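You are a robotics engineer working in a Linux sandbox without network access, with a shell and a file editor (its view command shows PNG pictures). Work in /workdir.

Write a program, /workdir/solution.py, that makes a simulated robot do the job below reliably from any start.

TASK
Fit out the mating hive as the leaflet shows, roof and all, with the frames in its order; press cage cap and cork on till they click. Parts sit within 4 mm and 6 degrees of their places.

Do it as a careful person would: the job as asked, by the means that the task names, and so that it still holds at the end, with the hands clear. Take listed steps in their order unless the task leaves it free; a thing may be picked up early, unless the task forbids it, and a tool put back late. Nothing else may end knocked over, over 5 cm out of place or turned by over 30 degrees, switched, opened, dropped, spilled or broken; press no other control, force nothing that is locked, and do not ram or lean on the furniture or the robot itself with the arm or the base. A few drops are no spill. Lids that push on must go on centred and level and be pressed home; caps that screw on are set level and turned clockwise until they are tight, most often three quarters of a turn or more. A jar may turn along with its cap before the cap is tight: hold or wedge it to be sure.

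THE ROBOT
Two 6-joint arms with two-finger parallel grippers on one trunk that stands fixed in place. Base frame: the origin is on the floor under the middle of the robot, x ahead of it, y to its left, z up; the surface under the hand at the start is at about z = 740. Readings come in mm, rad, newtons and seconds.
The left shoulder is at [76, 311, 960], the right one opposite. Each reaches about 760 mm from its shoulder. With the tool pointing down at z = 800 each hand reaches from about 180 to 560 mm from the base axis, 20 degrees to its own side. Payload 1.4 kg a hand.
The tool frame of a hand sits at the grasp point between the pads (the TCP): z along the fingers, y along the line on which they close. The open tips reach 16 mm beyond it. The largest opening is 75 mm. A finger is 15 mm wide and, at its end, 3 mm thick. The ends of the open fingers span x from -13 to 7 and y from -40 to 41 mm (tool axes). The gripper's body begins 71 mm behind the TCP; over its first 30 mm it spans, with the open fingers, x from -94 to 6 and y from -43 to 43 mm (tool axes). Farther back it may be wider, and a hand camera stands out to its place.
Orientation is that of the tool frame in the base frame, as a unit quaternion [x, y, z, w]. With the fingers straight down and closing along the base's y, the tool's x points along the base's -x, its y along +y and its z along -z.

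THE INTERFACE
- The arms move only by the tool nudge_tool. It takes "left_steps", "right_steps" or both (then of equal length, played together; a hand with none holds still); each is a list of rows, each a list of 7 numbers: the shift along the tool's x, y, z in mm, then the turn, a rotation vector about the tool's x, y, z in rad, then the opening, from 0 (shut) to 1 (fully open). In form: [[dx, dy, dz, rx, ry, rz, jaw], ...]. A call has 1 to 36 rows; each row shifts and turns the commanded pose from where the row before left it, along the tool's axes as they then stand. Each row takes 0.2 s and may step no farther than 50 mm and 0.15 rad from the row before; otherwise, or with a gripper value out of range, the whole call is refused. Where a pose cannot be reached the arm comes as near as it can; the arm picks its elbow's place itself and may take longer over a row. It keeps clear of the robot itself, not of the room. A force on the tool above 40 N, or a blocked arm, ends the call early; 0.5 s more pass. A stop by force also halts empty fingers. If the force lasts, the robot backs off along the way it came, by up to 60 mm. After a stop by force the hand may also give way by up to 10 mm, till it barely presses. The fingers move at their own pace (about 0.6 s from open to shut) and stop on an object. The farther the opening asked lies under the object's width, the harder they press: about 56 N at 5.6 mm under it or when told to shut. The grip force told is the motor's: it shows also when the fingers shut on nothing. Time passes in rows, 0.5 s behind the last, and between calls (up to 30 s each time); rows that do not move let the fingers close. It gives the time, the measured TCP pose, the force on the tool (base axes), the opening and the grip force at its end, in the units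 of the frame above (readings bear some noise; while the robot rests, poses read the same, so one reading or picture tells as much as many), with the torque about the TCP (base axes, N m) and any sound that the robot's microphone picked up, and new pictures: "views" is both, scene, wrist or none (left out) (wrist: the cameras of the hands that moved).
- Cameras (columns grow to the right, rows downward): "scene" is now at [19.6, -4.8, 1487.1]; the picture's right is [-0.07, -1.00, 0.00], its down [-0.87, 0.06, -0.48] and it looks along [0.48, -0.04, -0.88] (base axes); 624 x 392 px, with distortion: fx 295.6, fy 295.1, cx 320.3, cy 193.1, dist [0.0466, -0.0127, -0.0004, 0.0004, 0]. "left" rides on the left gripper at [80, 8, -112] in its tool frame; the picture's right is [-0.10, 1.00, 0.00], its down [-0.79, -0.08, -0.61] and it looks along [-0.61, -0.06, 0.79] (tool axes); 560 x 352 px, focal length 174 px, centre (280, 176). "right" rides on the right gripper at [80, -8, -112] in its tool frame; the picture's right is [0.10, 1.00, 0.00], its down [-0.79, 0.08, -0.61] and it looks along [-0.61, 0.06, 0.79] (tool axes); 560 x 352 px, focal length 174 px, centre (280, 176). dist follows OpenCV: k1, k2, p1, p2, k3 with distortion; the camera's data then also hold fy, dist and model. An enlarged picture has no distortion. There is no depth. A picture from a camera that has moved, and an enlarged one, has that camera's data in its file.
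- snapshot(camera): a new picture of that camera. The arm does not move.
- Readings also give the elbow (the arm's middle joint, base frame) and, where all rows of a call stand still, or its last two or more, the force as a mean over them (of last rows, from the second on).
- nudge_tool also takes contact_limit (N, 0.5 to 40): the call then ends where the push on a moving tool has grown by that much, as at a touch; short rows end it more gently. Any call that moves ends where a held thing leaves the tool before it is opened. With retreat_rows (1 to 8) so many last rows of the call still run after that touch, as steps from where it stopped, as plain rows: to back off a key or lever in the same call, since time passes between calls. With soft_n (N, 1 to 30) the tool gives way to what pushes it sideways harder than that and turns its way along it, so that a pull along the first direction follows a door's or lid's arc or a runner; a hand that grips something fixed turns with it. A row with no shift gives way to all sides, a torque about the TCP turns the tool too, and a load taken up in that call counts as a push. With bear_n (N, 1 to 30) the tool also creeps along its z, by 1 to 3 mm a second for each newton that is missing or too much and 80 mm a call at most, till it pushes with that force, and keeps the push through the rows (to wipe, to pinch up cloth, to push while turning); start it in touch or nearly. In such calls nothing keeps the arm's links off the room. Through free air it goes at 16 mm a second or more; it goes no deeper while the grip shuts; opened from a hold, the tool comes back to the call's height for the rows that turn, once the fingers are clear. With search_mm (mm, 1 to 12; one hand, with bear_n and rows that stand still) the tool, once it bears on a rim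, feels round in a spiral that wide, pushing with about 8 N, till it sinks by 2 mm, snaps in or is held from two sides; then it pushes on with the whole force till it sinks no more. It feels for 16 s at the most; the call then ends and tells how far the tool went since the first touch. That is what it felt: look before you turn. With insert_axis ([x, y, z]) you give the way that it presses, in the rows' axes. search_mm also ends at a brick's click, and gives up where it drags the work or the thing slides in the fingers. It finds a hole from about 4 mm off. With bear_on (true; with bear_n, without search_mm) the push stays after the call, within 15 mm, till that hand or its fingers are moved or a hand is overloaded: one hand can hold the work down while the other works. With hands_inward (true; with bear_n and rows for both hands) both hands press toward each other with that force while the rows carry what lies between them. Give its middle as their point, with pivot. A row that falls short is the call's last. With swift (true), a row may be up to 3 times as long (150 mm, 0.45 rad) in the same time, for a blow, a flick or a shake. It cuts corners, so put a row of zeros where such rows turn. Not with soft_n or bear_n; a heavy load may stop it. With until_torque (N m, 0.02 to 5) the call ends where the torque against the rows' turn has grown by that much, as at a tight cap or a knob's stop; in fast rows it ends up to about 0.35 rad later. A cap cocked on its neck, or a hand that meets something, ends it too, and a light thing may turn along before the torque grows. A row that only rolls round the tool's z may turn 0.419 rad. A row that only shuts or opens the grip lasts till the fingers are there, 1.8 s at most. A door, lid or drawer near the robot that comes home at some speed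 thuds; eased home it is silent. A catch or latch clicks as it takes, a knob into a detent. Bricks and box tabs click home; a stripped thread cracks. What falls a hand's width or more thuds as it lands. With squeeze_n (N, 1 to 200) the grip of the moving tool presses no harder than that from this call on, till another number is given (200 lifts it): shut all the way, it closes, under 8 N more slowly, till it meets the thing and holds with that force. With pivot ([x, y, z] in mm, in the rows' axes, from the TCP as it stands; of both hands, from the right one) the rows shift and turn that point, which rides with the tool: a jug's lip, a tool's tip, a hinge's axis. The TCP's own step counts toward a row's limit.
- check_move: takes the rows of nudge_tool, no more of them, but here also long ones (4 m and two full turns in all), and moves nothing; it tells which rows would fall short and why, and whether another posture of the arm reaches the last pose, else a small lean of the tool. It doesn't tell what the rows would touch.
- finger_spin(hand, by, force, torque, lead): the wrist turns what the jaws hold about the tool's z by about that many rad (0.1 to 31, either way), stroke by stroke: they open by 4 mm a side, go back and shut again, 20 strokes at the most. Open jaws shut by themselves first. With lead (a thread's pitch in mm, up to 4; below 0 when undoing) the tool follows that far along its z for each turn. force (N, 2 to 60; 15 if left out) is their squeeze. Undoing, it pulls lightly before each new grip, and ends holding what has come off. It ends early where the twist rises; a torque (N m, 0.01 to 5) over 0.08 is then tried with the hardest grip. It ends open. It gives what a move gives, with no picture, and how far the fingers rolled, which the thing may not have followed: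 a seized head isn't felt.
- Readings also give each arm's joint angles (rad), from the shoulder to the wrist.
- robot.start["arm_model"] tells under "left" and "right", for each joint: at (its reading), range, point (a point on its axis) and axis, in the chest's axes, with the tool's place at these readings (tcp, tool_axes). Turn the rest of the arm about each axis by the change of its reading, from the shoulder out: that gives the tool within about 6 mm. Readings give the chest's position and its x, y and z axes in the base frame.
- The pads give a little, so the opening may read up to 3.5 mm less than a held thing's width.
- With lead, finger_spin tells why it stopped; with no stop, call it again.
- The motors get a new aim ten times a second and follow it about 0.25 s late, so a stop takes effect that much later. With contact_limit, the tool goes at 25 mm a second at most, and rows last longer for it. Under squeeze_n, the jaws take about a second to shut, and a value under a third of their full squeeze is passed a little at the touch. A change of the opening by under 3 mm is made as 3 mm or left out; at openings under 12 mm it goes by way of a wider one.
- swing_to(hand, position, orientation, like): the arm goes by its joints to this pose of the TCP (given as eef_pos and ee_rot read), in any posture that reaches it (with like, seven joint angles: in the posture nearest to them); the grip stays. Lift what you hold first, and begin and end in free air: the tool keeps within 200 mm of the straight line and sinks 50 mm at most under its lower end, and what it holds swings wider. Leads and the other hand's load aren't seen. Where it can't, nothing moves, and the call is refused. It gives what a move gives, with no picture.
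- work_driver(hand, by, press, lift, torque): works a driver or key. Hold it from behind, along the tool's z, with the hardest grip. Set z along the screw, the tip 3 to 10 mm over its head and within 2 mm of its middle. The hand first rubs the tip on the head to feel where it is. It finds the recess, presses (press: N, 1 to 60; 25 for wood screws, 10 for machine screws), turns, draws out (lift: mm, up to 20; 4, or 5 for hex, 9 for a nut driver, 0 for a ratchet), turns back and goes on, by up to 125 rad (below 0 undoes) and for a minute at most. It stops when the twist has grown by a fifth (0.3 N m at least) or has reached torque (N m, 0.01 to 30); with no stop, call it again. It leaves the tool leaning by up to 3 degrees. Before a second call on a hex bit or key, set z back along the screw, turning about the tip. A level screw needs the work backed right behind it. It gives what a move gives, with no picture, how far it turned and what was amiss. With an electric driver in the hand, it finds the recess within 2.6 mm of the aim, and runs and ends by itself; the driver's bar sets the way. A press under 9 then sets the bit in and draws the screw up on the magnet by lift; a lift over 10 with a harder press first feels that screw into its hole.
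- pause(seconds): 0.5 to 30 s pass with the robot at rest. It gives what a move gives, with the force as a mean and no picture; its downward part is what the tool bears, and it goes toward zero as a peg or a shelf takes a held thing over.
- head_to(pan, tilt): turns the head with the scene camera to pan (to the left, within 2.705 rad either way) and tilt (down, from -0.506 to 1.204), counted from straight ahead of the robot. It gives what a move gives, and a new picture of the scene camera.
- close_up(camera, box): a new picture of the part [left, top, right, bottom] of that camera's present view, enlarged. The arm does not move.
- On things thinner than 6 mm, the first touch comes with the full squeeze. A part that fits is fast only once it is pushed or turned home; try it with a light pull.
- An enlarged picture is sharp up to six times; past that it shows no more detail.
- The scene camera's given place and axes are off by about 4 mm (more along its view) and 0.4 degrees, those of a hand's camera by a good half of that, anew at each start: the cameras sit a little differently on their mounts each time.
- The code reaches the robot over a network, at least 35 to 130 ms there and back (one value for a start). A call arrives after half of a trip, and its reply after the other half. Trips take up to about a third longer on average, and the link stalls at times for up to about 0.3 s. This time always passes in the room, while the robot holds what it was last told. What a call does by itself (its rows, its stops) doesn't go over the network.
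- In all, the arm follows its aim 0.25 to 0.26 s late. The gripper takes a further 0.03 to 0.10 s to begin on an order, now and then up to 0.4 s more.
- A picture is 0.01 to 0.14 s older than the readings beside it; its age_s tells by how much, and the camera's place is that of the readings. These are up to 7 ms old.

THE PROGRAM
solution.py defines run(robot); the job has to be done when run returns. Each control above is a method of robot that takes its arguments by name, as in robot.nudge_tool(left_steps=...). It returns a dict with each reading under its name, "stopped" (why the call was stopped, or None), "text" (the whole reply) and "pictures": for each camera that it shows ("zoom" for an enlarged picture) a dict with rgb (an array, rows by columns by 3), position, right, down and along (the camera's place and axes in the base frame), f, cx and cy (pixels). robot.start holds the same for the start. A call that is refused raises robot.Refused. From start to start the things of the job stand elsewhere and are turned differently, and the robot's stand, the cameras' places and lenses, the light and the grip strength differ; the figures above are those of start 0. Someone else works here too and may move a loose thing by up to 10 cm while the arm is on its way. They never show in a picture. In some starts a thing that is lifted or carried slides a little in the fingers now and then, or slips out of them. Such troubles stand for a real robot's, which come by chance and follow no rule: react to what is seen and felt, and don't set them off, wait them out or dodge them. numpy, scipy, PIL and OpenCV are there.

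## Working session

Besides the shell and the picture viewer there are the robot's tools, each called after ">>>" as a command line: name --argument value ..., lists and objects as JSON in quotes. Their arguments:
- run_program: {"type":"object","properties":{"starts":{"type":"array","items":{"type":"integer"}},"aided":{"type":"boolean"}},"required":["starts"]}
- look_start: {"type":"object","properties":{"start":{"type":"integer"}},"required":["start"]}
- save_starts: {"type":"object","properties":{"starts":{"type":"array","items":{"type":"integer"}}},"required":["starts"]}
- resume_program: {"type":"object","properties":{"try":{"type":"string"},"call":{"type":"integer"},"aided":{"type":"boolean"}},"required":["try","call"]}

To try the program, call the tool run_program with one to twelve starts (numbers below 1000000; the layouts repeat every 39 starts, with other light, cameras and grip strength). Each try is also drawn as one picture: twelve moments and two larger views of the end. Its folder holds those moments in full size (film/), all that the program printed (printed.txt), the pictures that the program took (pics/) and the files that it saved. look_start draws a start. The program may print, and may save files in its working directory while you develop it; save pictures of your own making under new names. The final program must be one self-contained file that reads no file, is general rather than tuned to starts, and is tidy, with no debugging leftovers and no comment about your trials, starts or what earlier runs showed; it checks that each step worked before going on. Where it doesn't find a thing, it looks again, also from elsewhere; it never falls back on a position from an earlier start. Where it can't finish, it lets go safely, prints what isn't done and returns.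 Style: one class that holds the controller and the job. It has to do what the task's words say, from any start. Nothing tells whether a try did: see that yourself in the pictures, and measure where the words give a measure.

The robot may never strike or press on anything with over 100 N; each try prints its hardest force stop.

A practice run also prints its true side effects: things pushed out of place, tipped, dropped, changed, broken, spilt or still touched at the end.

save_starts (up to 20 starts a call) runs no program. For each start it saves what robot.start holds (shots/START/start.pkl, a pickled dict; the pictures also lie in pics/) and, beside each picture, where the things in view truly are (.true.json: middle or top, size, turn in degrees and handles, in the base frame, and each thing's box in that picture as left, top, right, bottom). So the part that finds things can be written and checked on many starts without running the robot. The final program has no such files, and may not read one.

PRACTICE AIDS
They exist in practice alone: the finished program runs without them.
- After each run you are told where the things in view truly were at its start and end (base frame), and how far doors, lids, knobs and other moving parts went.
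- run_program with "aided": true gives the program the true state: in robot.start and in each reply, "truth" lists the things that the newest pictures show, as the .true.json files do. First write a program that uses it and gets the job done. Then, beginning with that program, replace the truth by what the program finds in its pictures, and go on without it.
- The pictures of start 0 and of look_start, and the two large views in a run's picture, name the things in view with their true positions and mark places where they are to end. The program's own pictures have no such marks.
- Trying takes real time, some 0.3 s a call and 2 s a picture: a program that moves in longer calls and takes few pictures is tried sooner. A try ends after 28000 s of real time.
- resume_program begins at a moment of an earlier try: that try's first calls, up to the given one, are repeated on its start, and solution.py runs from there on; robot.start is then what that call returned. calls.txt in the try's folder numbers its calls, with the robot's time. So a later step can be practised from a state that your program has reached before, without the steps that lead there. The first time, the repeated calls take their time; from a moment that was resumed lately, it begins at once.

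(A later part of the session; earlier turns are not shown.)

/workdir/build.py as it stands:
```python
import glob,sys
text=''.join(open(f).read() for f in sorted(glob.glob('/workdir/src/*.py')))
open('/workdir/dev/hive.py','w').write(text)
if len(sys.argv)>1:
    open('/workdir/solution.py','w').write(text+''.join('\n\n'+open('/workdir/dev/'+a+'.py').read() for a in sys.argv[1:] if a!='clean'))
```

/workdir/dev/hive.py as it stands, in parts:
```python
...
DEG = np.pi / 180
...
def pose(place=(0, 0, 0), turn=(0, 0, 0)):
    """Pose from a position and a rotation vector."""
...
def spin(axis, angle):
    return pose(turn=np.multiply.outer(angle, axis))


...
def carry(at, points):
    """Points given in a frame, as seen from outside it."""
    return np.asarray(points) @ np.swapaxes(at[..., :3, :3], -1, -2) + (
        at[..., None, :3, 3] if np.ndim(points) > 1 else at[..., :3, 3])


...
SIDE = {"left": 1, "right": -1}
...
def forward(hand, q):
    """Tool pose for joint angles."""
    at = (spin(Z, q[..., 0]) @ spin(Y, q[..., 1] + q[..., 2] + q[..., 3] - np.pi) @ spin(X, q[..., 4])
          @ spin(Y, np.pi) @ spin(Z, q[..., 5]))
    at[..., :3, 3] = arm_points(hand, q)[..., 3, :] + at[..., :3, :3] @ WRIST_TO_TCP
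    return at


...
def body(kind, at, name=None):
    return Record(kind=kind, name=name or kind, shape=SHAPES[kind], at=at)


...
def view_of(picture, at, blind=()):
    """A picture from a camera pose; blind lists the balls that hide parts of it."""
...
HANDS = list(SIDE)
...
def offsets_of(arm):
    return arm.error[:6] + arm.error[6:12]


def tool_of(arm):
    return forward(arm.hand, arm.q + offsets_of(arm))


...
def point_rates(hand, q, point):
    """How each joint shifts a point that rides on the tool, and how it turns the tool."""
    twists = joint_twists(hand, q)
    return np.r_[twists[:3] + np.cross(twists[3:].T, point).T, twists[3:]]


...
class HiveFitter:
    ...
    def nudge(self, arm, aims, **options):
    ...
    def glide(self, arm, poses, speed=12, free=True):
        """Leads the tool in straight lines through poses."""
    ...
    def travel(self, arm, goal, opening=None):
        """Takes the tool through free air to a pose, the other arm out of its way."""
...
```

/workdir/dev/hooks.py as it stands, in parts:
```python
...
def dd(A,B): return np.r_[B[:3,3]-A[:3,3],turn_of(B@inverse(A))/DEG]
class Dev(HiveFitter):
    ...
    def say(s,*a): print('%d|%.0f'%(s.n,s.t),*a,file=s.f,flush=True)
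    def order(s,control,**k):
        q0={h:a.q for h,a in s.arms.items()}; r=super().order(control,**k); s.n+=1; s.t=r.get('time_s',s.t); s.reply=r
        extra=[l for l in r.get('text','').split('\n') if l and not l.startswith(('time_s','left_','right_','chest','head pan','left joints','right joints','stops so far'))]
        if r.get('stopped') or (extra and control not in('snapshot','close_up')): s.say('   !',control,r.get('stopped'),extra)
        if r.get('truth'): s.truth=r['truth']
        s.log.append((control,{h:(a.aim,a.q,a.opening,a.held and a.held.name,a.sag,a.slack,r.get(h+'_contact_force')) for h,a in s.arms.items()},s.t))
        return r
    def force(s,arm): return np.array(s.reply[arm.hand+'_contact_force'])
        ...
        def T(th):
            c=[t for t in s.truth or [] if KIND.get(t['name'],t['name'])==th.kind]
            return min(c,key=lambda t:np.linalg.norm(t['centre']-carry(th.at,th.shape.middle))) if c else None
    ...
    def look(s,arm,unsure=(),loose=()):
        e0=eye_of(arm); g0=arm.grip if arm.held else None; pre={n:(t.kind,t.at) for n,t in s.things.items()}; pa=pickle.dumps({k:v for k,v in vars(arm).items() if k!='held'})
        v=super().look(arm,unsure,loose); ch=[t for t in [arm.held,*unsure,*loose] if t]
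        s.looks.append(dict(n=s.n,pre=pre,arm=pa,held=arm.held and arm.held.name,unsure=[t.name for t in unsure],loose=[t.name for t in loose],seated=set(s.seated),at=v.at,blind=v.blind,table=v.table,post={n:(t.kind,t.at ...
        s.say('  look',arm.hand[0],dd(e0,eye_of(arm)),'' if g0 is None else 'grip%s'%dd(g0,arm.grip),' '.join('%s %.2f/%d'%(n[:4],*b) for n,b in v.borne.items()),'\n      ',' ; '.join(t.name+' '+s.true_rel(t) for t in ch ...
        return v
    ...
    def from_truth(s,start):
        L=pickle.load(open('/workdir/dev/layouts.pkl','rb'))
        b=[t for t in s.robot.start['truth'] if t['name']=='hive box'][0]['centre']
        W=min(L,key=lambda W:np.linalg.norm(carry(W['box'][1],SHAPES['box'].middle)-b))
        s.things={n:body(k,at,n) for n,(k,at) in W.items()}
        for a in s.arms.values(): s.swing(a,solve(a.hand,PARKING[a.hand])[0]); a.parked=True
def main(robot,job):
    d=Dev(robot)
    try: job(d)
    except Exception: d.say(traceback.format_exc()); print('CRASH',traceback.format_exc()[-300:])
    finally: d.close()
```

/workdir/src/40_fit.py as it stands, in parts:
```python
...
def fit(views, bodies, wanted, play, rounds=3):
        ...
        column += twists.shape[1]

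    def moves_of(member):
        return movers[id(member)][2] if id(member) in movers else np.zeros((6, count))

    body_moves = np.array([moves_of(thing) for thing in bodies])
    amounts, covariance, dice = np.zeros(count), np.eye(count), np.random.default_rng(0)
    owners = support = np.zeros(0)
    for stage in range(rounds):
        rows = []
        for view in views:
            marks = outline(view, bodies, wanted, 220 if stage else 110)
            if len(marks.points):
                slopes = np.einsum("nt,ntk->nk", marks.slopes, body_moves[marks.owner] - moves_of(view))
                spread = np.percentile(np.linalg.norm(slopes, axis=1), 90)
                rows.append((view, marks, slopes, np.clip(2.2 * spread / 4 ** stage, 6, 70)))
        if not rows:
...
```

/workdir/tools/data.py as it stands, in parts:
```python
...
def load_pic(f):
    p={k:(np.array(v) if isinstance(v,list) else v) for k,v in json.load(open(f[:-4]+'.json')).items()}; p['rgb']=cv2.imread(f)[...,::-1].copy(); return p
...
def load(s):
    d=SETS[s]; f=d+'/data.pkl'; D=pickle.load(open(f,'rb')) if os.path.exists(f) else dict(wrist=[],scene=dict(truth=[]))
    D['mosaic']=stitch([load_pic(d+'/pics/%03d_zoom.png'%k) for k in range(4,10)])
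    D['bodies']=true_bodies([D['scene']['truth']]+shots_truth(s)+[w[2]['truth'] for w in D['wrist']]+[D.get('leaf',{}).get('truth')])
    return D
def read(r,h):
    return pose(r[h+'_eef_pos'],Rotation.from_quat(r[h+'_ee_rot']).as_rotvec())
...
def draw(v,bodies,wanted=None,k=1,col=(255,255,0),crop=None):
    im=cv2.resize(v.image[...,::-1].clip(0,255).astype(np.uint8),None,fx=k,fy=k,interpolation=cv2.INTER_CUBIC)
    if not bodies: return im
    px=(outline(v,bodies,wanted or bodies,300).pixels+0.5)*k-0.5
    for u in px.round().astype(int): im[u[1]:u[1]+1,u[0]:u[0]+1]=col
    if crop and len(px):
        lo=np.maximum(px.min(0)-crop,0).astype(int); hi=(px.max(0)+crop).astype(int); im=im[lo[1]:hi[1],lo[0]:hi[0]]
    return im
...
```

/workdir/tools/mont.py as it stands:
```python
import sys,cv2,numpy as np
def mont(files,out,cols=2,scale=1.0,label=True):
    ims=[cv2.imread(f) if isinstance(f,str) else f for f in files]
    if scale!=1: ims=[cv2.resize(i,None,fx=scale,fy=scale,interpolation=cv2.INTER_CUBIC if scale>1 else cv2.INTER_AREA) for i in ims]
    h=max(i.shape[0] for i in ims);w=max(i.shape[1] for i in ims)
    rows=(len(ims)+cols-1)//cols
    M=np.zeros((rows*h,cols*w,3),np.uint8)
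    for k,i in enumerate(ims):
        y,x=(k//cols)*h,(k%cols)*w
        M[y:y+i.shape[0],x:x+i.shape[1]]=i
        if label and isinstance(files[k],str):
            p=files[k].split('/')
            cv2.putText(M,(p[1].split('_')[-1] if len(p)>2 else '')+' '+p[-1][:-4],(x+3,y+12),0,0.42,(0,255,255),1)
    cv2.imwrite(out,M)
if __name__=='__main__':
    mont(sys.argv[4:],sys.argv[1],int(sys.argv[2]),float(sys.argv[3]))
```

```bash
cd /workdir && cat > tools/lg.sh <<'E'
#!/bin/bash
# condensed log: drops the lists of support of bystanders
sed -E 's/(look [lr] \[[^]]*\] *(grip\[[^]]*\])?).*/\1/' runs/$1/log.txt | awk '{ if ($0 ~ /^       /) { sub(/^ +/," "); printf "%s", $0 } else printf "\n%s", $0 }' | sed -E 's/ +/ /g; s/\[ /[/g; s/\. / /g; s/\.\]/]/g' | cut -c1-${2:-250}
E
chmod +x tools/lg.sh; tools/lg.sh 017_start20 | tail -n +6
```

```text
9|17 STEP crown board plan 0.2s
9|17 TAKE crown board left cost 2.2 open [37 37] tool [-7.4 0 24.7] z [-0.1 -7.4 -6.7]
13|34 look l [0.1 0.7 5.8 1.4 -0.1 0.3] crown board err[-1 -0.4 0 ] tilt 0/0 rel[-0.8 -0.3 -0.5]
16|38 settle 3.4 -> 1.5 in 2
20|44 settle 4.4 -> 1.6 in 3
22|47 opening 11.6
24|54 look l [0 0 -0 0 -0 0] grip[0.1 0.9 3.6 -1 -0.7 0.6] crown board err[-1.6 2.1 -0.7] tilt 1/1 rel[-1.3 2.2 -1.2] TRUE in box [-1 -0.5 150.5] yaw 1 ; box err[-0.2 -0.1 0.5] tilt 0/0
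26|57 settle 3.9 -> 2.0 in 1
27|57 look l [0 0 0 -0 0 0] grip[0.1 0.3 0 -0 0 -0 ] crown board err[-1.1 2.5 0.3] tilt 1/0 rel[-0.9 2.6 -0.2] TRUE in box [2 0.5 138.5] yaw 0
30|61 settle 1.9 -> 0.8 in 3
30|61 free F [8.7 -2.8 -1.8]
35|66 look l [1.3 -0.5 -0.5 0 -0.1 -0.1] crown board err[-1 0.4 0.2] tilt 0/1 rel[-0.5 0.3 -0.3] TRUE in box [2 1.5 135.5] yaw 0
35|66 RESULT [1.1 -1.7 0.2 -0.2 -0.5 0.3]
35|66 STEP cage plan 0.4s
35|66 TAKE cage left cost 6.9 open [44 44] tool [0 5.3 73.9] z [2.7 -3.1 -9.1]
37|71 look l [5.2 -5.4 0.5 -1.1 -0.3 -0.1] cage err[0.9 0.6 0.5] tilt 0/0 rel[1.3 0.6 0 ]
38|73 settle 1.1 -> 1.1 in 0
39|75 settle 1.0 -> 1.0 in 0
41|78 opening 17.5
43|86 look l [1.4 0.2 0.2 0 -0.4 -0 ] grip[-0.8 -0.3 0.2 2.1 0.8 -1.4] cage err[-0.7 0.9 0.4] tilt 2/2 rel[-1 0.9 -0.1] TRUE in box [-29 -34.5 181 ] yaw -179 ; crown board err[-0.2 0.8 0.2] tilt 0/1 rel[-0.6 0.8 -0.3] TRUE in box [2 1.5 135.5] yaw 0
44|88 settle 1.2 -> 1.2 in 0
45|88 look l [0.4 -0.3 0.5 -0 0 -0.1] grip[-0.8 -0.1 0.5 0 -0.4 -0.1] cage err[0.5 1.4 -0.4] tilt 0/1 rel[0.1 1.2 -0.9] TRUE in box [-25 -35.5 145 ] yaw -179
47|91 settle 1.6 -> 0.7 in 2
47|91 free F [-0.1 0.9 1 ]
48|92 F [3.4 -0.8 3.2]
49|92 look l [0.1 -0.3 -0.3 -0 0.1 -0 ] grip[1 0.5 -0.5 -0.5 0.5 0.1] cage err[-0.1 1.3 0.6] tilt 0/0 rel[-0.4 1 0.1] TRUE in box [-25 -36.5 137 ] yaw -180
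50|114 ! nudge_tool None ['the left tool went since the first touch: [0.5, -0.6, -0.2]']
50|114 bear 10 {'search_mm': 5} [-0.6 -2.4 -51.8 -0.6 -4.8 0.6] F [3.7 -1.4 12.3] open 17.2
52|114 look l [0.7 -0.6 -0.7 0.1 -0.2 0 ] grip[0.5 -0.1 -0.1 -0.2 0.2 0.1] cage err[0.3 0.7 0 ] tilt 5/5 rel[0.2 0.3 -0.5] TRUE in box [-24 -32.5 88 ] yaw -179
53|117 F [-8.6 5.9 0.8]
54|117 look l [-0.4 -0.5 1.4 -0 0.1 -0.2] grip[1.1 0.2 -0.7 -0.1 0.6 0.2] cage err[-0.8 0.8 1.3] tilt 1/0 rel[-0.9 0.3 0.8] TRUE in box [-24 -32.5 87 ] yaw -180
58|122 look l [0.6 0.5 -0.9 0.1 0.3 0.1] cage err[-0.9 1.8 2.5] tilt 0/2 rel[-0.6 1.7 2 ] TRUE in box [-23 -33.5 85 ] yaw -180
58|122 RESULT [-2.5 2.5 3.5 2.2 0.2 0.1]
58|122 STEP cork plan 0.5s
58|122 TAKE cork right cost 8.2 open [61.6 44.6] tool [0 -5.3 29.9] z [0.4 4 -9.1]
62|138 look r [0.7 -1.3 -0.4 -0.3 0 0.1] cork err[-1.6 -1.3 0 ] tilt 0/0 rel[-1.5 -1.3 -0.5]
64|141 settle 2.7 -> 1.9 in 1
66|144 settle 2.1 -> 1.5 in 1
68|147 opening 34.3
70|153 look r [-0.7 1.7 1.9 0.1 -0.1 0 ] grip[0.4 -1.2 -1.5 0.8 4 -0.1] cork err[-4.6 -1 1.4] tilt 1/3 rel[-4.2 -0.5 0.9] TRUE in box [79 49.5 184.5] yaw 31 ; crown board err[-1.2 0.6 0.2] tilt 0/1 rel[-0.8 1.2 -0.3] TRUE in box [4 4.5 135.5] yaw 0
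71|156 settle 0.8 -> 0.8 in 0
72|156 look r [0.6 -0.7 -0.1 -0.3 0.1 -0.1] grip[-1.3 0 2.1 0 -5 0.1] cork err[-2.7 -2.2 1.4] tilt 4/5 rel[-2.8 -1.7 0.9] TRUE in box [78 47.5 143.5] yaw 31
78|163 settle 2.4 -> 1.0 in 6
78|163 free F [3.7 4 3.4]
79|165 F [-11.1 -6 -3.2]
80|165 look r [0.4 0.1 2 0.3 -0.1 -0.1] grip[-2.3 0.5 2.4 -0.7 -1.3 0.3] cork err[-0 -0.6 0.1] tilt 1/3 rel[-0.1 0 -0.4] TRUE in box [75 49.5 147.5] yaw 31
81|183 ! nudge_tool None ['the right tool went since the first touch: [1.9, 0.7, -1.4]']
81|183 bear 28 {'search_mm': 5} [4.6 -1.6 -9.7 4.2 -5.8 0.6] F [1.4 3.6 14.2] open 34.3
83|184 look r [-1.6 0.3 0 -0.3 0.3 0.2] grip[2.6 0.1 -1.8 0.1 7.8 -0.1] cork err[-0.8 -1.1 0.5] tilt 1/3 rel[-1 -0.2 -0 ] TRUE in box [73 53.5 141.5] yaw 32
87|189 look r [0 0.2 -0.3 -0 -0 0 ] cork err[-0.8 -1.3 0.3] tilt 0/2 rel[-0.4 -0.3 -0.2] TRUE in box [73 53.5 141.5] yaw 32
87|189 RESULT [6.2 5.5 10.7 1.6 -1 0.9]
87|189 STEP cap plan 0.3s
87|189 TAKE cap left cost 5.2 open [45 28] tool [-4.6 -2.6 19.9] z [3.8 1.5 -9.1]
91|205 look l [6.8 1.7 1.9 0.3 -0.3 -0.2] cap err[-1 -0.7 0 ] tilt 0/0 rel[-0.8 -0.3 -0.5]
94|209 settle 3.9 -> 1.2 in 2
98|214 settle 4.0 -> 2.9 in 3
100|217 opening 17.2
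103|232 look l [2.3 -3.7 2.7 0.2 -0.3 -0.1] grip[4.9 0.2 3.4 -0.3 1 0.3] cap err[-0.7 0.9 -1.2] tilt 4/2 rel[0.9 0.3 -1.7] TRUE in box [-10 -37.5 189.5] yaw -49 ; cage err[-1.5 2.2 2.5] tilt 0/2 rel[0.1 1.6 2 ] TRUE in box [-23 -33.5 85 ] yaw -180
105|236 settle 2.3 -> 0.8 in 1
106|236 look l [-0 0.1 0.3 -0.1 0.2 -0.1] grip[-1 1.5 2.7 -0.6 -3.2 -0 ] cap err[-2 0.9 -3.7] tilt 3/5 rel[-0.4 0.4 -4.2] TRUE in box [-22 -35.5 164.5] yaw -49
108|238 settle 3.3 -> 0.6 in 2
108|238 free F [-1.5 -0.3 1.8]
109|240 F [9.8 -2.4 1.3]
110|240 look l [0.2 -0 -0.5 0 0.2 0 ] grip[-0.4 0.3 1 -0.2 0.4 0 ] cap err[-2.8 1.2 -5.1] tilt 2/2 rel[-1.2 0.6 -5.6] TRUE in box [-21 -32.5 162.5] yaw -48
111|248 ! nudge_tool stopped in row 3 (left hand): it sank and bears again, or is held from two sides; the commanded pose is now the measured one ['the left tool went since the first touch: [0.2, -0.4, -1.3]', 'heard: snap', 'stopped in row 3 (left h
111|248 bear 28 {'search_mm': 5} [-0.7 -1.3 -14 -4 -1.8 0.9] F [-0.2 0.8 2.9] open 17.2
113|249 look l [0.4 1.3 1.1 0 -0 0.1] grip[-1.5 -0.9 0.9 0.3 -0.9 0 ] cap err[-0.9 1.4 -6.5] tilt 1/3 rel[0.2 1.8 -7 ] TRUE in box [-21 -32.5 150.5] yaw -47
117|254 look l [0 -0.9 -1.5 0.1 0.2 -0.1] cap err[0.2 0.6 -7.6] tilt 0/10 rel[1.3 0.7 -8.1] TRUE in box [-22 -34.5 150.5] yaw -46
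117|254 RESULT [1.8 0.2 -9.5 0.3 -9.8 1.8]
117|254 STEP roof plan 0.1s
117|254 TAKE roof right cost 1.8 open [43 43] tool [7.4 -0 63.7] z [1.2 7.3 -6.7]
120|263 look r [0.5 -0.6 -0.4 0 -0.3 -0.1] roof err[-0 -0.7 0 ] tilt 0/0 rel[1.1 -0.5 -0.5]
126|271 settle 9.6 -> 4.3 in 5
130|276 settle 8.5 -> 4.3 in 3
132|279 opening 17.8
134|288 look r [0 0 0 -0 0 0] grip[-1.7 -0.6 1.8 -0.3 -0.6 -0.3] roof err[-0.7 4.1 1.1] tilt 1/1 rel[0.4 4.3 0.6] TRUE in box [19 3.5 168.5] yaw 0 ; crown board err[-0.7 1.4 0.2] tilt 0/1 rel[0.3 1.6 -0.3] TRUE in box [5 4.5 135.5] yaw 0
138|293 settle 5.8 -> 4.1 in 3
139|293 look r [0 0 0 -0 -0 0] grip[-0.7 0.2 0.8 -0.2 -0.7 0 ] roof err[2.1 2.2 3.6] tilt 0/0 rel[3.2 2.5 3.1] TRUE in box [8 2.5 166.5] yaw 0
143|297 settle 3.0 -> 1.5 in 4
143|297 free F [8.4 4.7 -2 ]
148|306 look r [-0.7 2.3 -0.1 -0.1 -0.2 0.4] roof err[0.1 3 2.6] tilt 3/3 rel[1.1 3.3 2.1] TRUE in box [11 4.5 135.5] yaw 0
148|306 RESULT [-0.7 -3 13.4 2.3 2.7 -0.4]
148|306 real 474
```

```bash
cd /workdir && tools/lg.sh 017_start14 | tail -n +6;  tools/lg.sh 017_start38 | tail -n +6
```

```text
9|18 STEP crown board plan 0.2s
9|18 TAKE crown board right cost 1.4 open [37 37] tool [-2.1 0 27.8] z [0.2 -2.1 -9.8]
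11|23 look r [0.2 6.8 2.3 0.8 -0.1 0.8] crown board err[-0.8 -0.3 0 ] tilt 0/0 rel[-1.3 -0 -0.5]
12|24 settle 1.3 -> 1.3 in 0
13|26 settle 0.1 -> 0.1 in 0
15|29 opening 11.6
17|36 look r [1.7 -3.7 -0.2 -0.7 -0.1 -0.1] grip[-1 -0.3 6.2 0.2 -0.4 -0.3] crown board err[0.1 -0.1 -0.7] tilt 1/1 rel[0.6 -0.2 -1.2] TRUE in box [4.6 -7.8 153.5] yaw 0 ; box err[-0.5 0.1 0.5] tilt 0/0
21|41 settle 2.6 -> 2.9 in 3
22|41 look r [0.2 -0.7 -0.2 -0.1 0.1 0 ] grip[-0.3 -0 0.2 -0.2 0.1 0 ] crown board err[-0 -0.6 0.3] tilt 1/1 rel[0.5 -0.7 -0.2] TRUE in box [-2.6 -0.9 138.5] yaw 0
28|47 settle 3.3 -> 1.4 in 6
28|47 free F [-0.2 -0.3 -4 ]
33|52 look r [-0.2 -0.1 0.3 0 -0 0 ] crown board err[0.1 -1.1 0.1] tilt 0/0 rel[0.6 -1.2 -0.4] TRUE in box [-0.8 0.4 135.5] yaw 0
33|52 RESULT [-0 -0.6 0.1 0.3 -0.2 -0.1]
33|52 STEP cage plan 0.5s
33|52 TAKE cage right cost 7.2 open [66 49] tool [-2.7 0 74.7] z [0.9 1.9 -9.8]
35|57 look r [2.8 -3.2 1.4 -0.7 -0.4 -0.3] cage err[0.1 0.6 0.5] tilt 0/0 rel[0.2 0.5 0 ]
36|59 settle 1.8 -> 1.8 in 0
39|63 settle 2.4 -> 1.3 in 2
41|66 opening 39.1
43|72 look r [-0.4 1.7 0.2 0.3 0 0.3] grip[-4 -0.6 -1.4 0.3 -1.7 -0.1] cage err[0.5 -0.7 0.2] tilt 0/2 rel[0.7 -0.8 -0.3] TRUE in box [-29 -32.4 183 ] yaw 1 ; crown board err[-0.2 -0.8 0.1] tilt 0/0 rel[0 -0.9 -0.4] TRUE in box [-0.8 0.4 135.5] yaw 0
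44|74 settle 0.3 -> 0.3 in 0
45|74 look r [0.4 -0.2 0.4 -0.2 -0.3 0.1] grip[3.8 -0.5 -0.8 0.4 3.1 0.5] cage err[-1.4 -0.7 1.1] tilt 1/3 rel[-1.2 -0.8 0.6] TRUE in box [-28.1 -38.3 144 ] yaw 0
51|80 settle 3.1 -> 1.3 in 6
51|80 free F [1.9 0.5 -2 ]
52|84 F [7.6 1.3 2.2]
53|84 look r [0 -0.3 -1.1 0.1 0.3 -0.4] grip[0.7 -0.1 0.1 0 0.7 0.5] cage err[-1.9 -0.1 0.5] tilt 2/1 rel[-1.7 -0.5 0 ] TRUE in box [-27.9 -39.3 139 ] yaw -1
54|105 ! nudge_tool None ['the right tool went since the first touch: [0.4, 0.2, -0.5]']
54|105 bear 10 {'search_mm': 5} [1.9 -1.7 -53.7 -0.4 -0.8 1.4] F [-9.1 2.8 12.3] open 39.0
56|106 look r [-0.3 0.1 0.9 0 -0.1 0.3] grip[-5.2 -0.3 2.3 0.3 -3.1 -0 ] cage err[2.6 -1.3 -0.3] tilt 3/3 rel[2.5 -1 -0.8] TRUE in box [-26.9 -39.1 88 ] yaw 1
57|108 F [-9.6 -1 0.5]
58|108 look r [0.3 -0.2 0.4 -0.1 -0.2 0 ] grip[-1.7 0.1 1.5 0 -0.8 0.1] cage err[3.2 -1.5 -1.8] tilt 1/2 rel[3.3 -1.2 -2.3] TRUE in box [-26.9 -39.1 88 ] yaw 1
62|113 look r [0.2 -0.6 -0.8 -0 0.2 -0.2] cage err[2.1 -0.7 -0.5] tilt 0/3 rel[2.7 -1 -1 ] TRUE in box [-26.9 -39.1 85 ] yaw 1
62|113 RESULT [4 -2.6 0.6 -1 -3.2 0.5]
62|113 STEP cork plan 0.6s
62|113 TAKE cork right cost 4.5 open [61.6 44.6] tool [-1.4 5.1 29.9] z [3.5 -2.1 -9.1]
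64|118 look r [3 -3.6 -1.6 -0.7 -0.3 -0.1] cork err[-2.3 2.4 0 ] tilt 0/0 rel[-1.6 2.1 -0.5]
66|121 settle 2.3 -> 0.4 in 1
70|126 settle 3.9 -> 3.4 in 3
72|129 opening 34.1
74|134 look r [-0.7 4.1 1.5 -0 0.1 0.1] grip[-2.5 0.4 -0.7 -0.6 0 0 ] cork err[-4 -1.6 1.8] tilt 2/2 rel[-3.2 -1.9 1.3] TRUE in box [78.1 52.4 190.5] yaw 120 ; crown board err[-1.4 0.6 0.1] tilt 0/0 rel[-0.6 0.3 -0.4] TRUE in box [-0.6 -0.5 135.5] ya
75|137 settle 1.4 -> 1.4 in 0
76|137 look r [-0.3 0.3 -1.3 0.2 0.3 0 ] grip[-3 -0.5 1.7 0.1 2.3 0.2] cork err[-1.4 -0.3 1.1] tilt 0/3 rel[-0.7 -0.5 0.6] TRUE in box [75.2 44.9 142.5] yaw 120
82|143 settle 2.9 -> 1.0 in 6
82|143 free F [-4.2 -0.5 -3.6]
83|146 F [11.1 1.7 1.9]
84|146 look r [0.2 -0.6 0.1 0 -0 0.1] grip[2 -0.3 -1.4 0.2 -3.4 0 ] cork err[-2.6 -2.1 0.8] tilt 3/4 rel[-1.6 -2.5 0.3] TRUE in box [73.9 40.6 141.5] yaw 120
85|164 ! nudge_tool None ['the right tool went since the first touch: [0.7, 0.7, -1.9]']
85|164 bear 28 {'search_mm': 5} [-0.3 3.9 -5.3 2.2 -10.8 -2.8] F [-10.5 -3.1 11.6] open 34.1
87|165 look r [-0.8 -2 0.2 -0.2 0.1 -0.2] grip[0.3 0.6 -0.9 -0.4 0.4 0.2] cork err[-3.2 -1.6 0.7] tilt 14/14 rel[-2.8 -2.5 0.2] TRUE in box [76.8 41.1 141.5] yaw 117
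91|169 look r [-0.2 1.3 -1 -0 0.2 0.2] cork err[-1.8 -2 1.4] tilt 0/3 rel[-1.6 -2.2 0.9] TRUE in box [74.3 37.6 134.5] yaw 121
91|169 RESULT [-2.6 -4.9 5.2 0.9 -2.6 -2.7]
91|169 STEP cap plan 0.6s
91|169 TAKE cap right cost 4.9 open [45 45] tool [3.7 -3.7 19.9] z [3.8 -1.4 -9.1]
93|175 look r [0.9 1 -0.7 0.2 -0.3 -0.2] cap err[-1.7 0.1 0 ] tilt 0/0 rel[-1.3 0.5 -0.5] TRUE in box [54 -160 0.5] yaw -146
94|176 settle 1.9 -> 1.9 in 0
97|180 settle 1.7 -> 1.2 in 2
99|183 opening 17.0
101|189 look r [-0.3 -1.1 1.3 0.3 -0.3 -0.2] grip[-1.6 -0.3 1.7 0.2 1.7 -0 ] cap err[0.1 -0.7 0.7] tilt 3/4 rel[0.5 -0.6 0.2] TRUE in box [-31 -38.8 187.5] yaw -47 ; cage err[1.1 0.8 -0.5] tilt 0/3 rel[1.5 0.9 -1 ] TRUE in box [-26.9 -39.1 85 ] yaw 0
102|191 settle 1.1 -> 1.1 in 0
103|191 look r [0.2 1.4 0.4 0.1 -0.1 0.2] grip[-1.5 -0.3 1.8 0.2 -1 -0 ] cap err[0.5 0.6 -0.3] tilt 4/4 rel[1 1.3 -0.8] TRUE in box [-28.5 -35.3 161.5] yaw -47
106|194 settle 3.4 -> 0.6 in 3
106|194 free F [4.1 -0.1 0.8]
107|196 F [-7 1.1 0 ]
108|196 look r [-0.2 0.2 -0.2 0.1 0.1 0 ] grip[-0.9 0.6 1.8 -0.4 0.7 0 ] cap err[0.4 1.5 -1.7] tilt 4/3 rel[1 2.2 -2.2] TRUE in box [-29.2 -37.5 157.5] yaw -47
109|214 ! nudge_tool None ['the right tool went since the first touch: [0.8, -0.2, -0.5]']
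109|214 bear 28 {'search_mm': 5} [3.4 -0.2 -6.7 1.1 -0.3 -0.6] F [-2.9 -0.1 12 ] open 17.0
111|215 look r [-0.3 -0.8 -0.2 -0 0.1 -0.1] grip[0.9 0.8 0.3 -0.5 1.4 0 ] cap err[-0.3 2 -2.6] tilt 4/3 rel[0.3 2.1 -3.1] TRUE in box [-26.2 -37 152.5] yaw -48
115|219 look r [0.2 1.2 -0.6 0.1 0.1 0.1] cap err[-0.3 2.6 -2.8] tilt 0/3 rel[0.3 3.1 -3.3] TRUE in box [-26.2 -37 151.5] yaw -51
115|219 RESULT [0.8 2.5 -0.8 0.9 6.2 -1.1]
115|219 STEP roof plan 0.1s
115|219 TAKE roof right cost 2.1 open [43 43] tool [-11.3 0 63.5] z [-0.2 -8.7 -5 ]
117|227 look r [0.1 1.9 0.5 0.6 -0 0.2] roof err[-1.3 -1.9 0 ] tilt 0/0 rel[-0.7 -1.4 -0.5]
120|231 settle 4.7 -> 1.3 in 2
122|234 settle 3.1 -> 1.5 in 1
124|237 opening 17.8
126|246 look r [0 0 0 -0 -0 -0] grip[-1.7 0.9 -0.2 -1 -0.6 0.7] roof err[-3.9 2.4 3.7] tilt 1/1 rel[-3.4 2.9 3.2] TRUE in box [2.1 -5.2 166.5] yaw 0 ; crown board err[-0.8 0.5 0.1] tilt 0/0 rel[-0.3 1 -0.4] TRUE in box [0.4 -0.4 135.5] yaw 0
130|250 settle 3.1 -> 2.6 in 3
131|250 look r [0 0 0 -0 -0 0] grip[-0.2 0.2 1.2 -0.1 -1.3 0.1] roof err[-2.3 -0.1 2.7] tilt 2/1 rel[-1.8 0.4 2.2] TRUE in box [0.4 -0.4 168.5] yaw 0
137|256 settle 2.9 -> 1.9 in 6
137|256 free F [1.2 0.2 -2.9]
142|265 look r [-0.5 -1.7 -1.1 -0.4 0.3 -0.3] roof err[-1.2 -0.5 1.1] tilt 0/1 rel[-0.7 0 0.6] TRUE in box [2.2 0.9 127.5] yaw 0
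142|265 RESULT [1.3 0 4 0 0.6 0.1]
142|265 real 468
9|17 STEP crown board plan 0.2s
9|17 TAKE crown board right cost 2.2 open [37 37] tool [2.1 0 27.8] z [-0.1 2.1 -9.8]
11|23 look r [-4.4 -1.7 0.4 1.2 0.2 -0.9] crown board err[25.4 45.5 0 ] tilt 0/0 rel[24.5 45.5 -0.5]
12|24 settle 0.6 -> 0.6 in 0
15|28 ! nudge_tool stopped in row 2 (right hand): the force on the tool passed its limit at 47 N (the readings are from after the stop); the commanded pose is now the measured one ['stopped in row 2 (right hand): the force on the tool passed its limi
16|29 TROUBLE the right arm was stopped: stopped in row 2 (right hand): the force on the tool passed its limit at 47 N (the readings are from after the stop); the commanded pose is now the measured one
19|33 STEP cage plan 0.4s
19|33 TAKE cage right cost 5.9 open [44 44] tool [-0 -2.7 74.7] z [-1.2 1.7 -9.8]
22|44 look r [-0.7 9 -5.5 -1 -0.3 1.7] cage err[0.1 -5.5 0.5] tilt 0/0 rel[-0.8 -5.5 0 ]
23|45 settle 0.9 -> 0.9 in 0
25|48 settle 2.5 -> 0.8 in 1
27|51 opening 17.4
29|60 look r [-2.2 -4.4 0.8 -0.2 -1.2 0.1] grip[-1.5 -0.8 -6.1 -1.6 0.7 -0.1] cage err[3.6 1 -2.3] tilt 3/1 rel[2.6 1.1 -2.8] ; crown board err[25.4 45.5 0 ] tilt 0/0 rel[24.3 45.6 -0.5]
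32|65 ! nudge_tool stopped in row 2 (right hand): the force on the tool passed its limit at 45 N (the readings are from after the stop); the commanded pose is now the measured one ['stopped in row 2 (right hand): the force on the tool passed its limi
33|66 TROUBLE the right arm was stopped: stopped in row 2 (right hand): the force on the tool passed its limit at 45 N (the readings are from after the stop); the commanded pose is now the measured one
36|70 STEP cork plan 0.4s
36|70 TAKE cork right cost 3.4 open [61.6 44.6] tool [0 2.7 30.7] z [-0.4 2 -9.8]
38|76 look r [-1.5 1.7 -0.3 0.2 -0.4 0.1] cork err[1.7 -2.7 0 ] tilt 0/0 rel[-0.5 -2.4 -0.5]
41|80 settle 2.5 -> 1.1 in 2
44|84 settle 2.6 -> 1.4 in 2
46|87 opening 34.9
48|95 look r [-2.7 -1.5 -3.4 0 0.7 -0.6] grip[-2.3 -3.7 -0.8 1 -1.3 -0.1] cork err[2.8 3.9 1 ] tilt 1/2 rel[0 4.3 0.5] ; crown board err[25.4 45.5 0 ] tilt 0/0 rel[22.6 45.9 -0.5]
52|100 settle 9.4 -> 5.4 in 3
53|100 look r [-2.9 -1.1 -1.7 0.2 0.5 -0.5] grip[-6.3 1.1 -2.5 0 -4 -0.1] cork err[5.1 3.9 -4.3] tilt 49/3 rel[2.2 4.4 -4.8]
57|105 settle 7.3 -> 0.8 in 4
57|105 free F [1.3 -0.4 -1.4]
58|107 F [-9.7 4.3 2.9]
59|107 look r [-0.1 0.1 -1 -0.1 0 0 ] grip[-0.1 -0.7 -2.8 0.8 -3.5 0.1] cork err[6.3 3.7 -2.2] tilt 47/4 rel[3.1 4.4 -2.7]
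60|124 ! nudge_tool None ['the right tool went since the first touch: [0.8, -0.1, 0.1]']
60|124 bear 28 {'search_mm': 5} [1 -3.1 1.3 -0.4 1.5 0.5] F [-9.4 5 11.4] open 34.8
62|125 look r [-0.2 0.6 -1.2 0.1 0.1 0.3] grip[0.6 -0 -1.1 0.4 0.2 0 ] cork err[5.1 2.6 -1.8] tilt 45/3 rel[1.5 3.4 -2.3]
66|130 look r [-0.1 0.6 1.2 0.1 0 -0.1] cork err[2.3 3.7 -2.3] tilt 46/4 rel[-1 3.8 -2.8]
66|130 RESULT [-2.2 -0.7 13 -3 2.8 0.6]
66|130 STEP roof plan 0.1s
66|130 no plan
66|130 real 182
```

```bash
cd /workdir && cat > tools/looks.py <<'E'
from data import *
def looks_of(run):
    "recorded looks of a dev run, as views with the bodies as fitted then"
    D=pickle.load(open(f'/workdir/runs/{run}/data.pkl','rb')); files=sorted(f for f in glob.glob(f'/workdir/runs/{run}/pics/*.png') if not os.path.basename(f).startswith('000') and ('left' in f or 'right' in f))
    out=[]
    for L,f in zip(D['looks'],files):
        v=view_of(load_pic(f),L['at']); v.blind=L['blind']; v.table=L['table']; v.L=L; v.file=f
        v.bodies={n:body(k,at,n) for n,(k,at) in L['post'].items()}; out.append(v)
    return out
if __name__=='__main__':
    ims=[]
    for a in sys.argv[2:]:
        run,ns=a.split(':'); V={v.L['n']:v for v in looks_of(run)}
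        for n in ns.split(','):
            v=V[int(n)]; B=list(v.bodies.values()); k=int(sys.argv[1])
            ims.append(draw(v,B,k=k)[(150-330//k)*k:(150+110//k+30)*k,(272-330//k)*k:(272+330//k)*k])
    mont(ims,'/tmp/m.png',2)
E
python3 tools/looks.py 4 017_start14:76,91,103,45 017_start20:72,106
```

```text
(no output)
```

View /tmp/m.png

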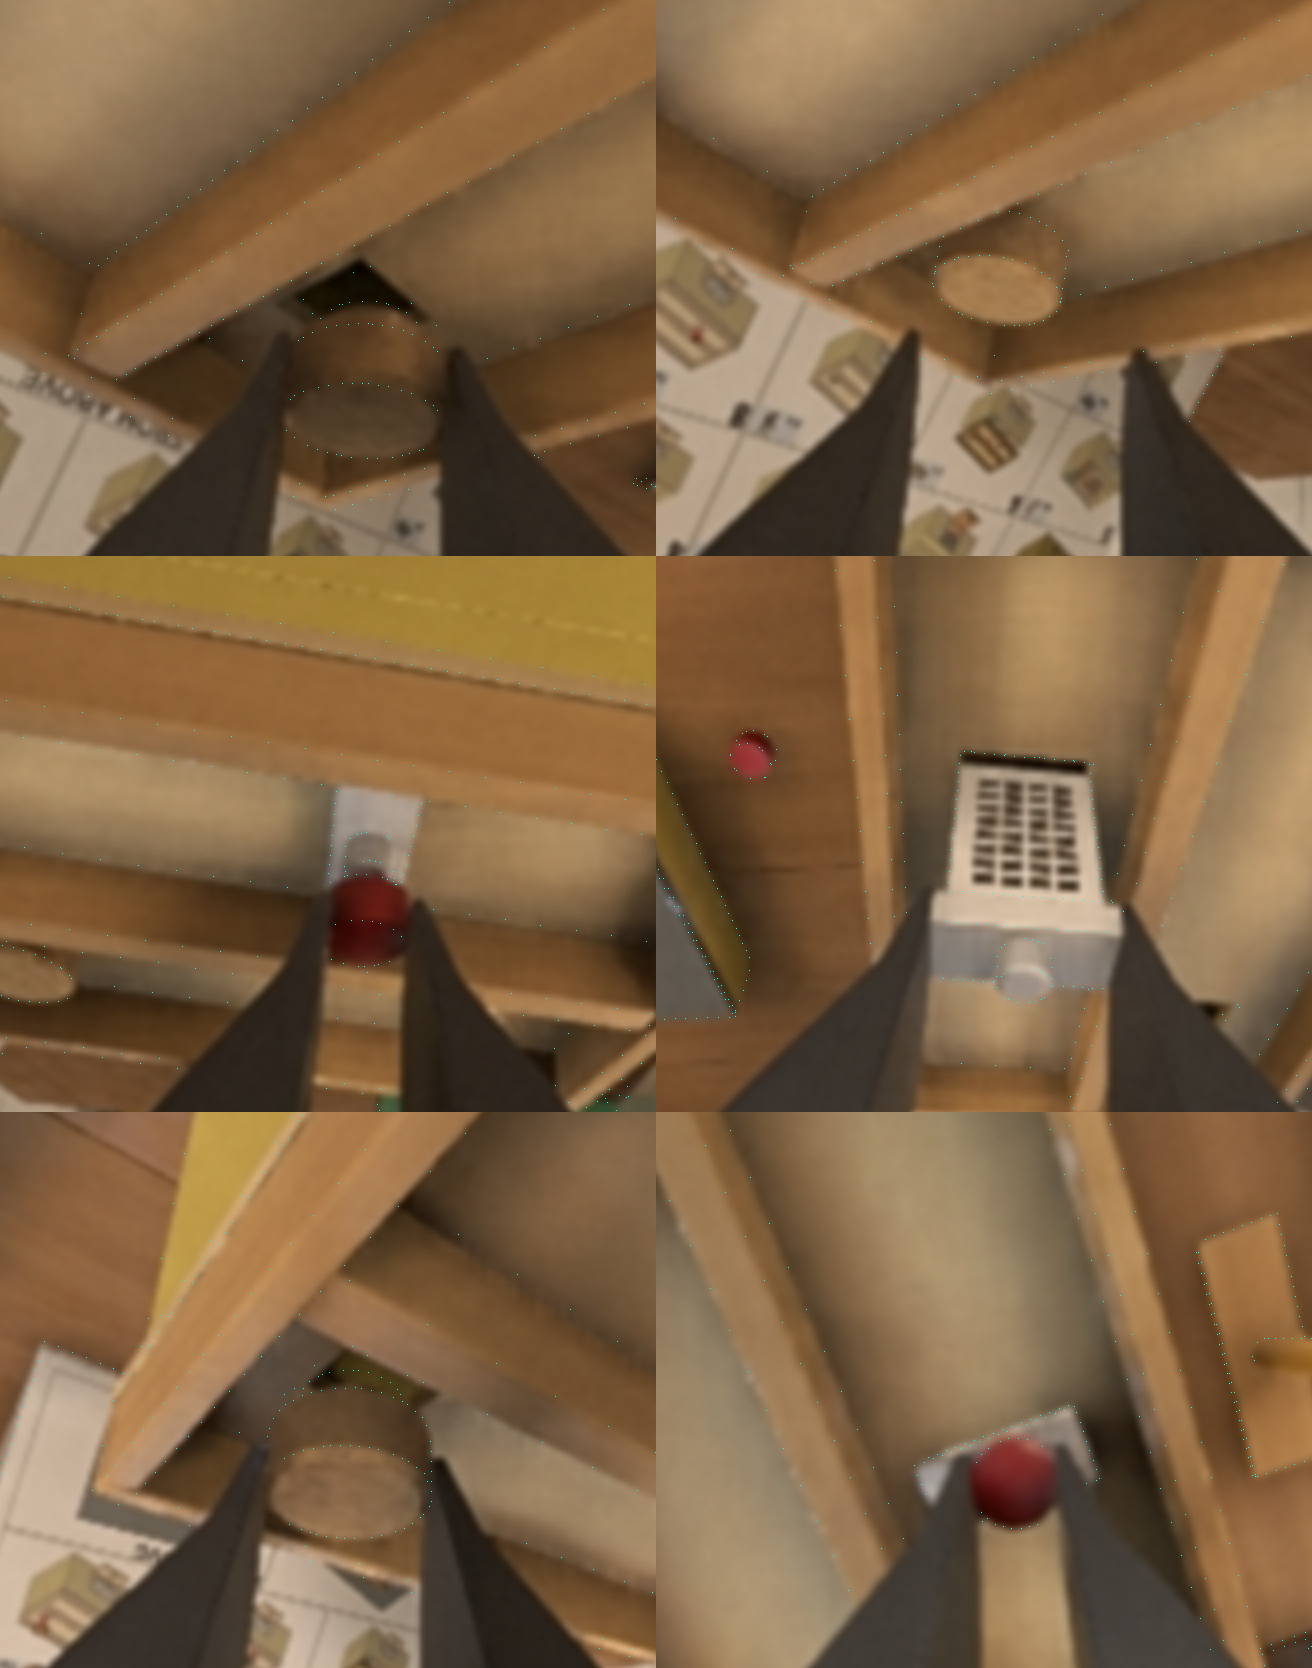

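```bash
cd /workdir && cat > tools/stiff.py <<'E'
from data import *
for run in sorted(glob.glob('runs/01[67]_*')):
    D=pickle.load(open(run+'/data.pkl','rb'))
    for h in HANDS:
        A=[];b=[]
        for c,arms,t in D['log']:
            aim,q,op,held,sag,slack,F=arms[h]
            if c!='nudge_tool' or F is None or np.abs(aim-q).max()>0.06: continue
            J=point_rates(h,q,forward(h,q)[:3,3]); M=np.linalg.inv(J.T)[:3]
            A.append(M*(aim-q)); b.append(F)
        A=np.concatenate(A); b=np.concatenate(b); w=np.ones(len(b))
        for _ in range(8):
            k=np.linalg.lstsq(A*w[:,None],b*w,rcond=None)[0]; r=b-A@k; w=1/np.sqrt(1+(r/1.0)**2)
        print(run[5:],h,len(b)//3,'K Nm/rad',-k/1000,'res %.2f of %.2f'%(np.median(np.abs(r)),np.median(np.abs(b))))
E
python3 tools/stiff.py
```

```text
016_start0 left 124 K Nm/rad [39.21 54.06 42.06  2.1   0.49  2.87] res 0.39 of 1.50
016_start0 right 120 K Nm/rad [44.2  47.44 33.28  1.62  7.03 -9.94] res 0.65 of 2.35
016_start20 left 145 K Nm/rad [36.3  52.02 38.3   8.15  2.37  3.7 ] res 0.57 of 2.20
016_start20 right 158 K Nm/rad [  2.23  41.08  21.83  -3.78 -34.86  12.59] res 0.85 of 1.80
016_start31 left 136 K Nm/rad [43.5  38.33 30.41 13.48 13.34 -1.27] res 0.90 of 1.80
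016_start31 right 133 K Nm/rad [30.92 39.99 40.95  1.31 56.45 11.11] res 0.49 of 1.10
016_start9 left 97 K Nm/rad [38.77 49.04 47.55  5.67 -0.05 11.2 ] res 0.57 of 2.00
016_start9 right 107 K Nm/rad [45.1  52.15 46.28 14.56 -5.4  18.34] res 0.51 of 1.30
017_start14 left 101 K Nm/rad [  14.98   93.02   -8.18   20.32 1588.25   25.78] res 0.50 of 1.10
017_start14 right 96 K Nm/rad [52.81 50.78 44.98  1.32 -4.68  5.9 ] res 0.64 of 1.70
017_start20 left 101 K Nm/rad [56.59 36.05 26.39 -3.95  3.98  4.93] res 1.41 of 2.40
017_start20 right 99 K Nm/rad [ -8.19  37.59  15.5  -13.18   0.06  21.87] res 0.83 of 2.20
017_start31 left 84 K Nm/rad [ 36.56  54.31  39.58  -2.48 -21.11  15.7 ] res 0.55 of 1.50
017_start31 right 81 K Nm/rad [43.47 42.88 45.28  4.22  5.09  5.45] res 0.74 of 2.00
017_start38 left 45 K Nm/rad [ 193.61 -164.96  228.93  211.19  132.7   -82.43] res 0.37 of 0.40
017_start38 right 34 K Nm/rad [ 25.94  47.53  43.46   5.05 -16.24  10.49] res 0.53 of 1.90
```

```bash
cd /workdir && sed -i "s/r.get(h+'_contact_force')) for h/r.get(h+'_contact_force'),r.get(h+'_ft_torque')) for h/" dev/hooks.py && cat > dev/exp3.py <<'E'
K=np.array([80,80,80,10,10,10.])*1000
def job(d):
    d.from_truth(0); R=[]
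    for h,spots in (('left',[(330,520,0,0),(420,600,.5,0),(520,600,.9,0),(420,600,.5,1.2)]),('right',[(300,-620,0,0),(400,-640,.5,-1.0)])):
        a=d.arms[h]
        for x,y,pitch,roll in spots:
            az=np.arctan2(y-300*SIDE[h],x-60); T=spin(Z,az)@spin(Y,np.pi-pitch)@spin(Z,roll); T=pose([x,y,742])@T@pose(-16*Z)
            try:
                d.travel(a,pose(40*Z)@T,0); d.look(a); d.glide(a,[pose(-2*Z)@T],4,free=False); t0=tool_of(a); d.say('touch',carry(t0,16*Z),d.force(a))
                for N in (5,10,18,26,32,15,0):
                    J=point_rates(h,a.q+offsets_of(a),carry(tool_of(a),16*Z))[:3]
                    aim=a.q+a.sag+J.T@(-N*Z)/K
                    d.nudge(a,[(a.aim+aim)/2,aim,aim,aim]); t=tool_of(a)
                    d.say(N,'F',d.force(a),'tip',carry(t,16*Z)-carry(t0,16*Z),'turn',dd(t0,t)[3:],'dq',(a.aim-a.q)/DEG)
                    R.append((h,a.aim,a.q,d.force(a),np.array(d.reply[h+'_ft_torque'])))
                d.glide(a,[pose(50*Z)@T])
            except RuntimeError as e: d.say('TROUBLE',e)
    pickle.dump(R,open('press.pkl','wb'))
def run(robot): main(robot,job)
E
python3 build.py hooks exp3
```

```text
(no output)
```

>>> run_program --starts '[12,51]' --aided true

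```text
start 12: the program ran to its end; ended at 24 s after 15 calls; force stops 0; side effects: none; picture: runs/018_start12/film.png
truly, at the start (base frame, mm): hive box middle [543.0, -74.0, 807.0], turned -98.0 degrees; landing board middle [616.0, 123.0, 753.0], turned -161.0 degrees; mouse guard middle [757.0, 136.0, 745.0], turned -129.0 degrees; foundation frame middle [396.0, 261.0, 797.0], turned -79.0 degrees; brood frame middle [412.0, 183.0, 797.0], turned -79.0 degrees; brood frame middle [388.0, 301.0, 797.0], turned -79.0 degrees; honey frame middle [404.0, 222.0, 797.0], turned -79.0 degrees; frame feeder middle [422.0, 129.0, 797.0], turned -79.0 degrees; feeder float middle [330.0, -148.0, 782.0], turned -5.0 degrees; crown board middle [395.0, -452.0, 755.0], turned -88.0 degrees; hive roof middle [616.0, -367.0, 773.0], turned -84.0 degrees; cage cap middle [396.0, -121.0, 746.0], turned 113.0 degrees; feed cork middle [386.0, -251.0, 752.0], turned -82.0 degrees; frame rack middle [406.0, 212.0, 787.0], turned -79.0 degrees; parts block middle [600.0, 260.0, 752.0], turned -90.0 degrees
truly, at the end (base frame, mm): hive box middle [543.0, -74.0, 807.0], turned -98.0 degrees; landing board middle [616.0, 123.0, 753.0], turned -161.0 degrees; mouse guard middle [757.0, 136.0, 745.0], turned -129.0 degrees; foundation frame middle [396.0, 261.0, 797.0], turned -79.0 degrees; brood frame middle [412.0, 183.0, 797.0], turned -79.0 degrees; brood frame middle [388.0, 301.0, 797.0], turned -79.0 degrees; honey frame middle [404.0, 222.0, 797.0], turned -79.0 degrees; frame feeder middle [422.0, 129.0, 797.0], turned -79.0 degrees; feeder float middle [330.0, -148.0, 782.0], turned -5.0 degrees; crown board middle [395.0, -452.0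, 755.0], turned -88.0 degrees; hive roof middle [616.0, -367.0, 773.0], turned -84.0 degrees; cage cap middle [396.0, -121.0, 746.0], turned 113.0 degrees; feed cork middle [386.0, -251.0, 752.0], turned -82.0 degrees; frame rack middle [406.0, 212.0, 787.0], turned -79.0 degrees; parts block middle [600.0, 260.0, 752.0], turned -90.0 degrees
CRASH y)
  File "solution.py", line 495, in fit
    marks = outline(view, bodies, wanted, 220 if stage else 110)
  File "solution.py", line 408, in outline
    keep = in_sight(view, np.concatenate(points))
                          ~~~~~~~~~~~~~~^^^^^^^^
ValueError: need at least one array to concatenate

start 51: the program ran to its end; ended at 24 s after 15 calls; force stops 0; side effects: none; picture: runs/018_start51/film.png
truly, at the start (base frame, mm): hive box middle [543.0, -74.0, 807.0], turned -98.0 degrees; landing board middle [616.0, 123.0, 753.0], turned -161.0 degrees; mouse guard middle [757.0, 136.0, 745.0], turned -129.0 degrees; foundation frame middle [396.0, 261.0, 797.0], turned -79.0 degrees; brood frame middle [412.0, 183.0, 797.0], turned -79.0 degrees; brood frame middle [388.0, 301.0, 797.0], turned -79.0 degrees; honey frame middle [404.0, 222.0, 797.0], turned -79.0 degrees; frame feeder middle [422.0, 129.0, 797.0], turned -79.0 degrees; feeder float middle [330.0, -148.0, 782.0], turned -5.0 degrees; crown board middle [395.0, -452.0, 755.0], turned -88.0 degrees; hive roof middle [616.0, -367.0, 773.0], turned -84.0 degrees; cage cap middle [396.0, -121.0, 746.0], turned 113.0 degrees; feed cork middle [386.0, -251.0, 752.0], turned -82.0 degrees; frame rack middle [406.0, 212.0, 787.0], turned -79.0 degrees; parts block middle [600.0, 260.0, 752.0], turned -90.0 degrees
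truly, at the end (base frame, mm): hive box middle [543.0, -74.0, 807.0], turned -98.0 degrees; landing board middle [616.0, 123.0, 753.0], turned -161.0 degrees; mouse guard middle [757.0, 136.0, 745.0], turned -129.0 degrees; foundation frame middle [396.0, 261.0, 797.0], turned -79.0 degrees; brood frame middle [412.0, 183.0, 797.0], turned -79.0 degrees; brood frame middle [388.0, 301.0, 797.0], turned -79.0 degrees; honey frame middle [404.0, 222.0, 797.0], turned -79.0 degrees; frame feeder middle [422.0, 129.0, 797.0], turned -79.0 degrees; feeder float middle [330.0, -148.0, 782.0], turned -5.0 degrees; crown board middle [395.0, -452.0, 755.0], turned -88.0 degrees; hive roof middle [616.0, -367.0, 773.0], turned -84.0 degrees; cage cap middle [396.0, -121.0, 746.0], turned 113.0 degrees; feed cork middle [386.0, -251.0, 752.0], turned -82.0 degrees; parts block middle [600.0, 260.0, 752.0], turned -90.0 degrees; frame rack middle [406.0, 212.0, 787.0], turned -79.0 degrees
CRASH y)
  File "solution.py", line 495, in fit
    marks = outline(view, bodies, wanted, 220 if stage else 110)
  File "solution.py", line 408, in outline
    keep = in_sight(view, np.concatenate(points))
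                          ~~~~~~~~~~~~~~^^^^^^^^
ValueError: need at least one array to concatenate
```

```bash
cd /workdir && sed -i 's/    for stage in range(rounds):/    for stage in range(rounds if wanted else 0):/' src/40_fit.py && python3 - <<'E'
s=open('dev/exp3.py').read()
s=s.replace("        a=d.arms[h]\n","        a=d.arms[h]; calib(d,a)\n")
open('dev/exp3.py','w').write(s)
s=open('dev/hooks.py').read()
s=s.replace("def main(","""def calib(d,a):
    b=d.things['box'].at[:3,3]; p=[b[0]-120,b[1]+150*SIDE[a.hand],1010]
    az=np.arctan2(p[1]-300*SIDE[a.hand],p[0]-60); d.travel(a,pose(p)@spin(Z,az)@spin(Y,np.pi-.3)); d.look(a); d.look(a)
def main(""")
open('dev/hooks.py','w').write(s)
E
python3 build.py hooks exp3
```

```text
(no output)
```

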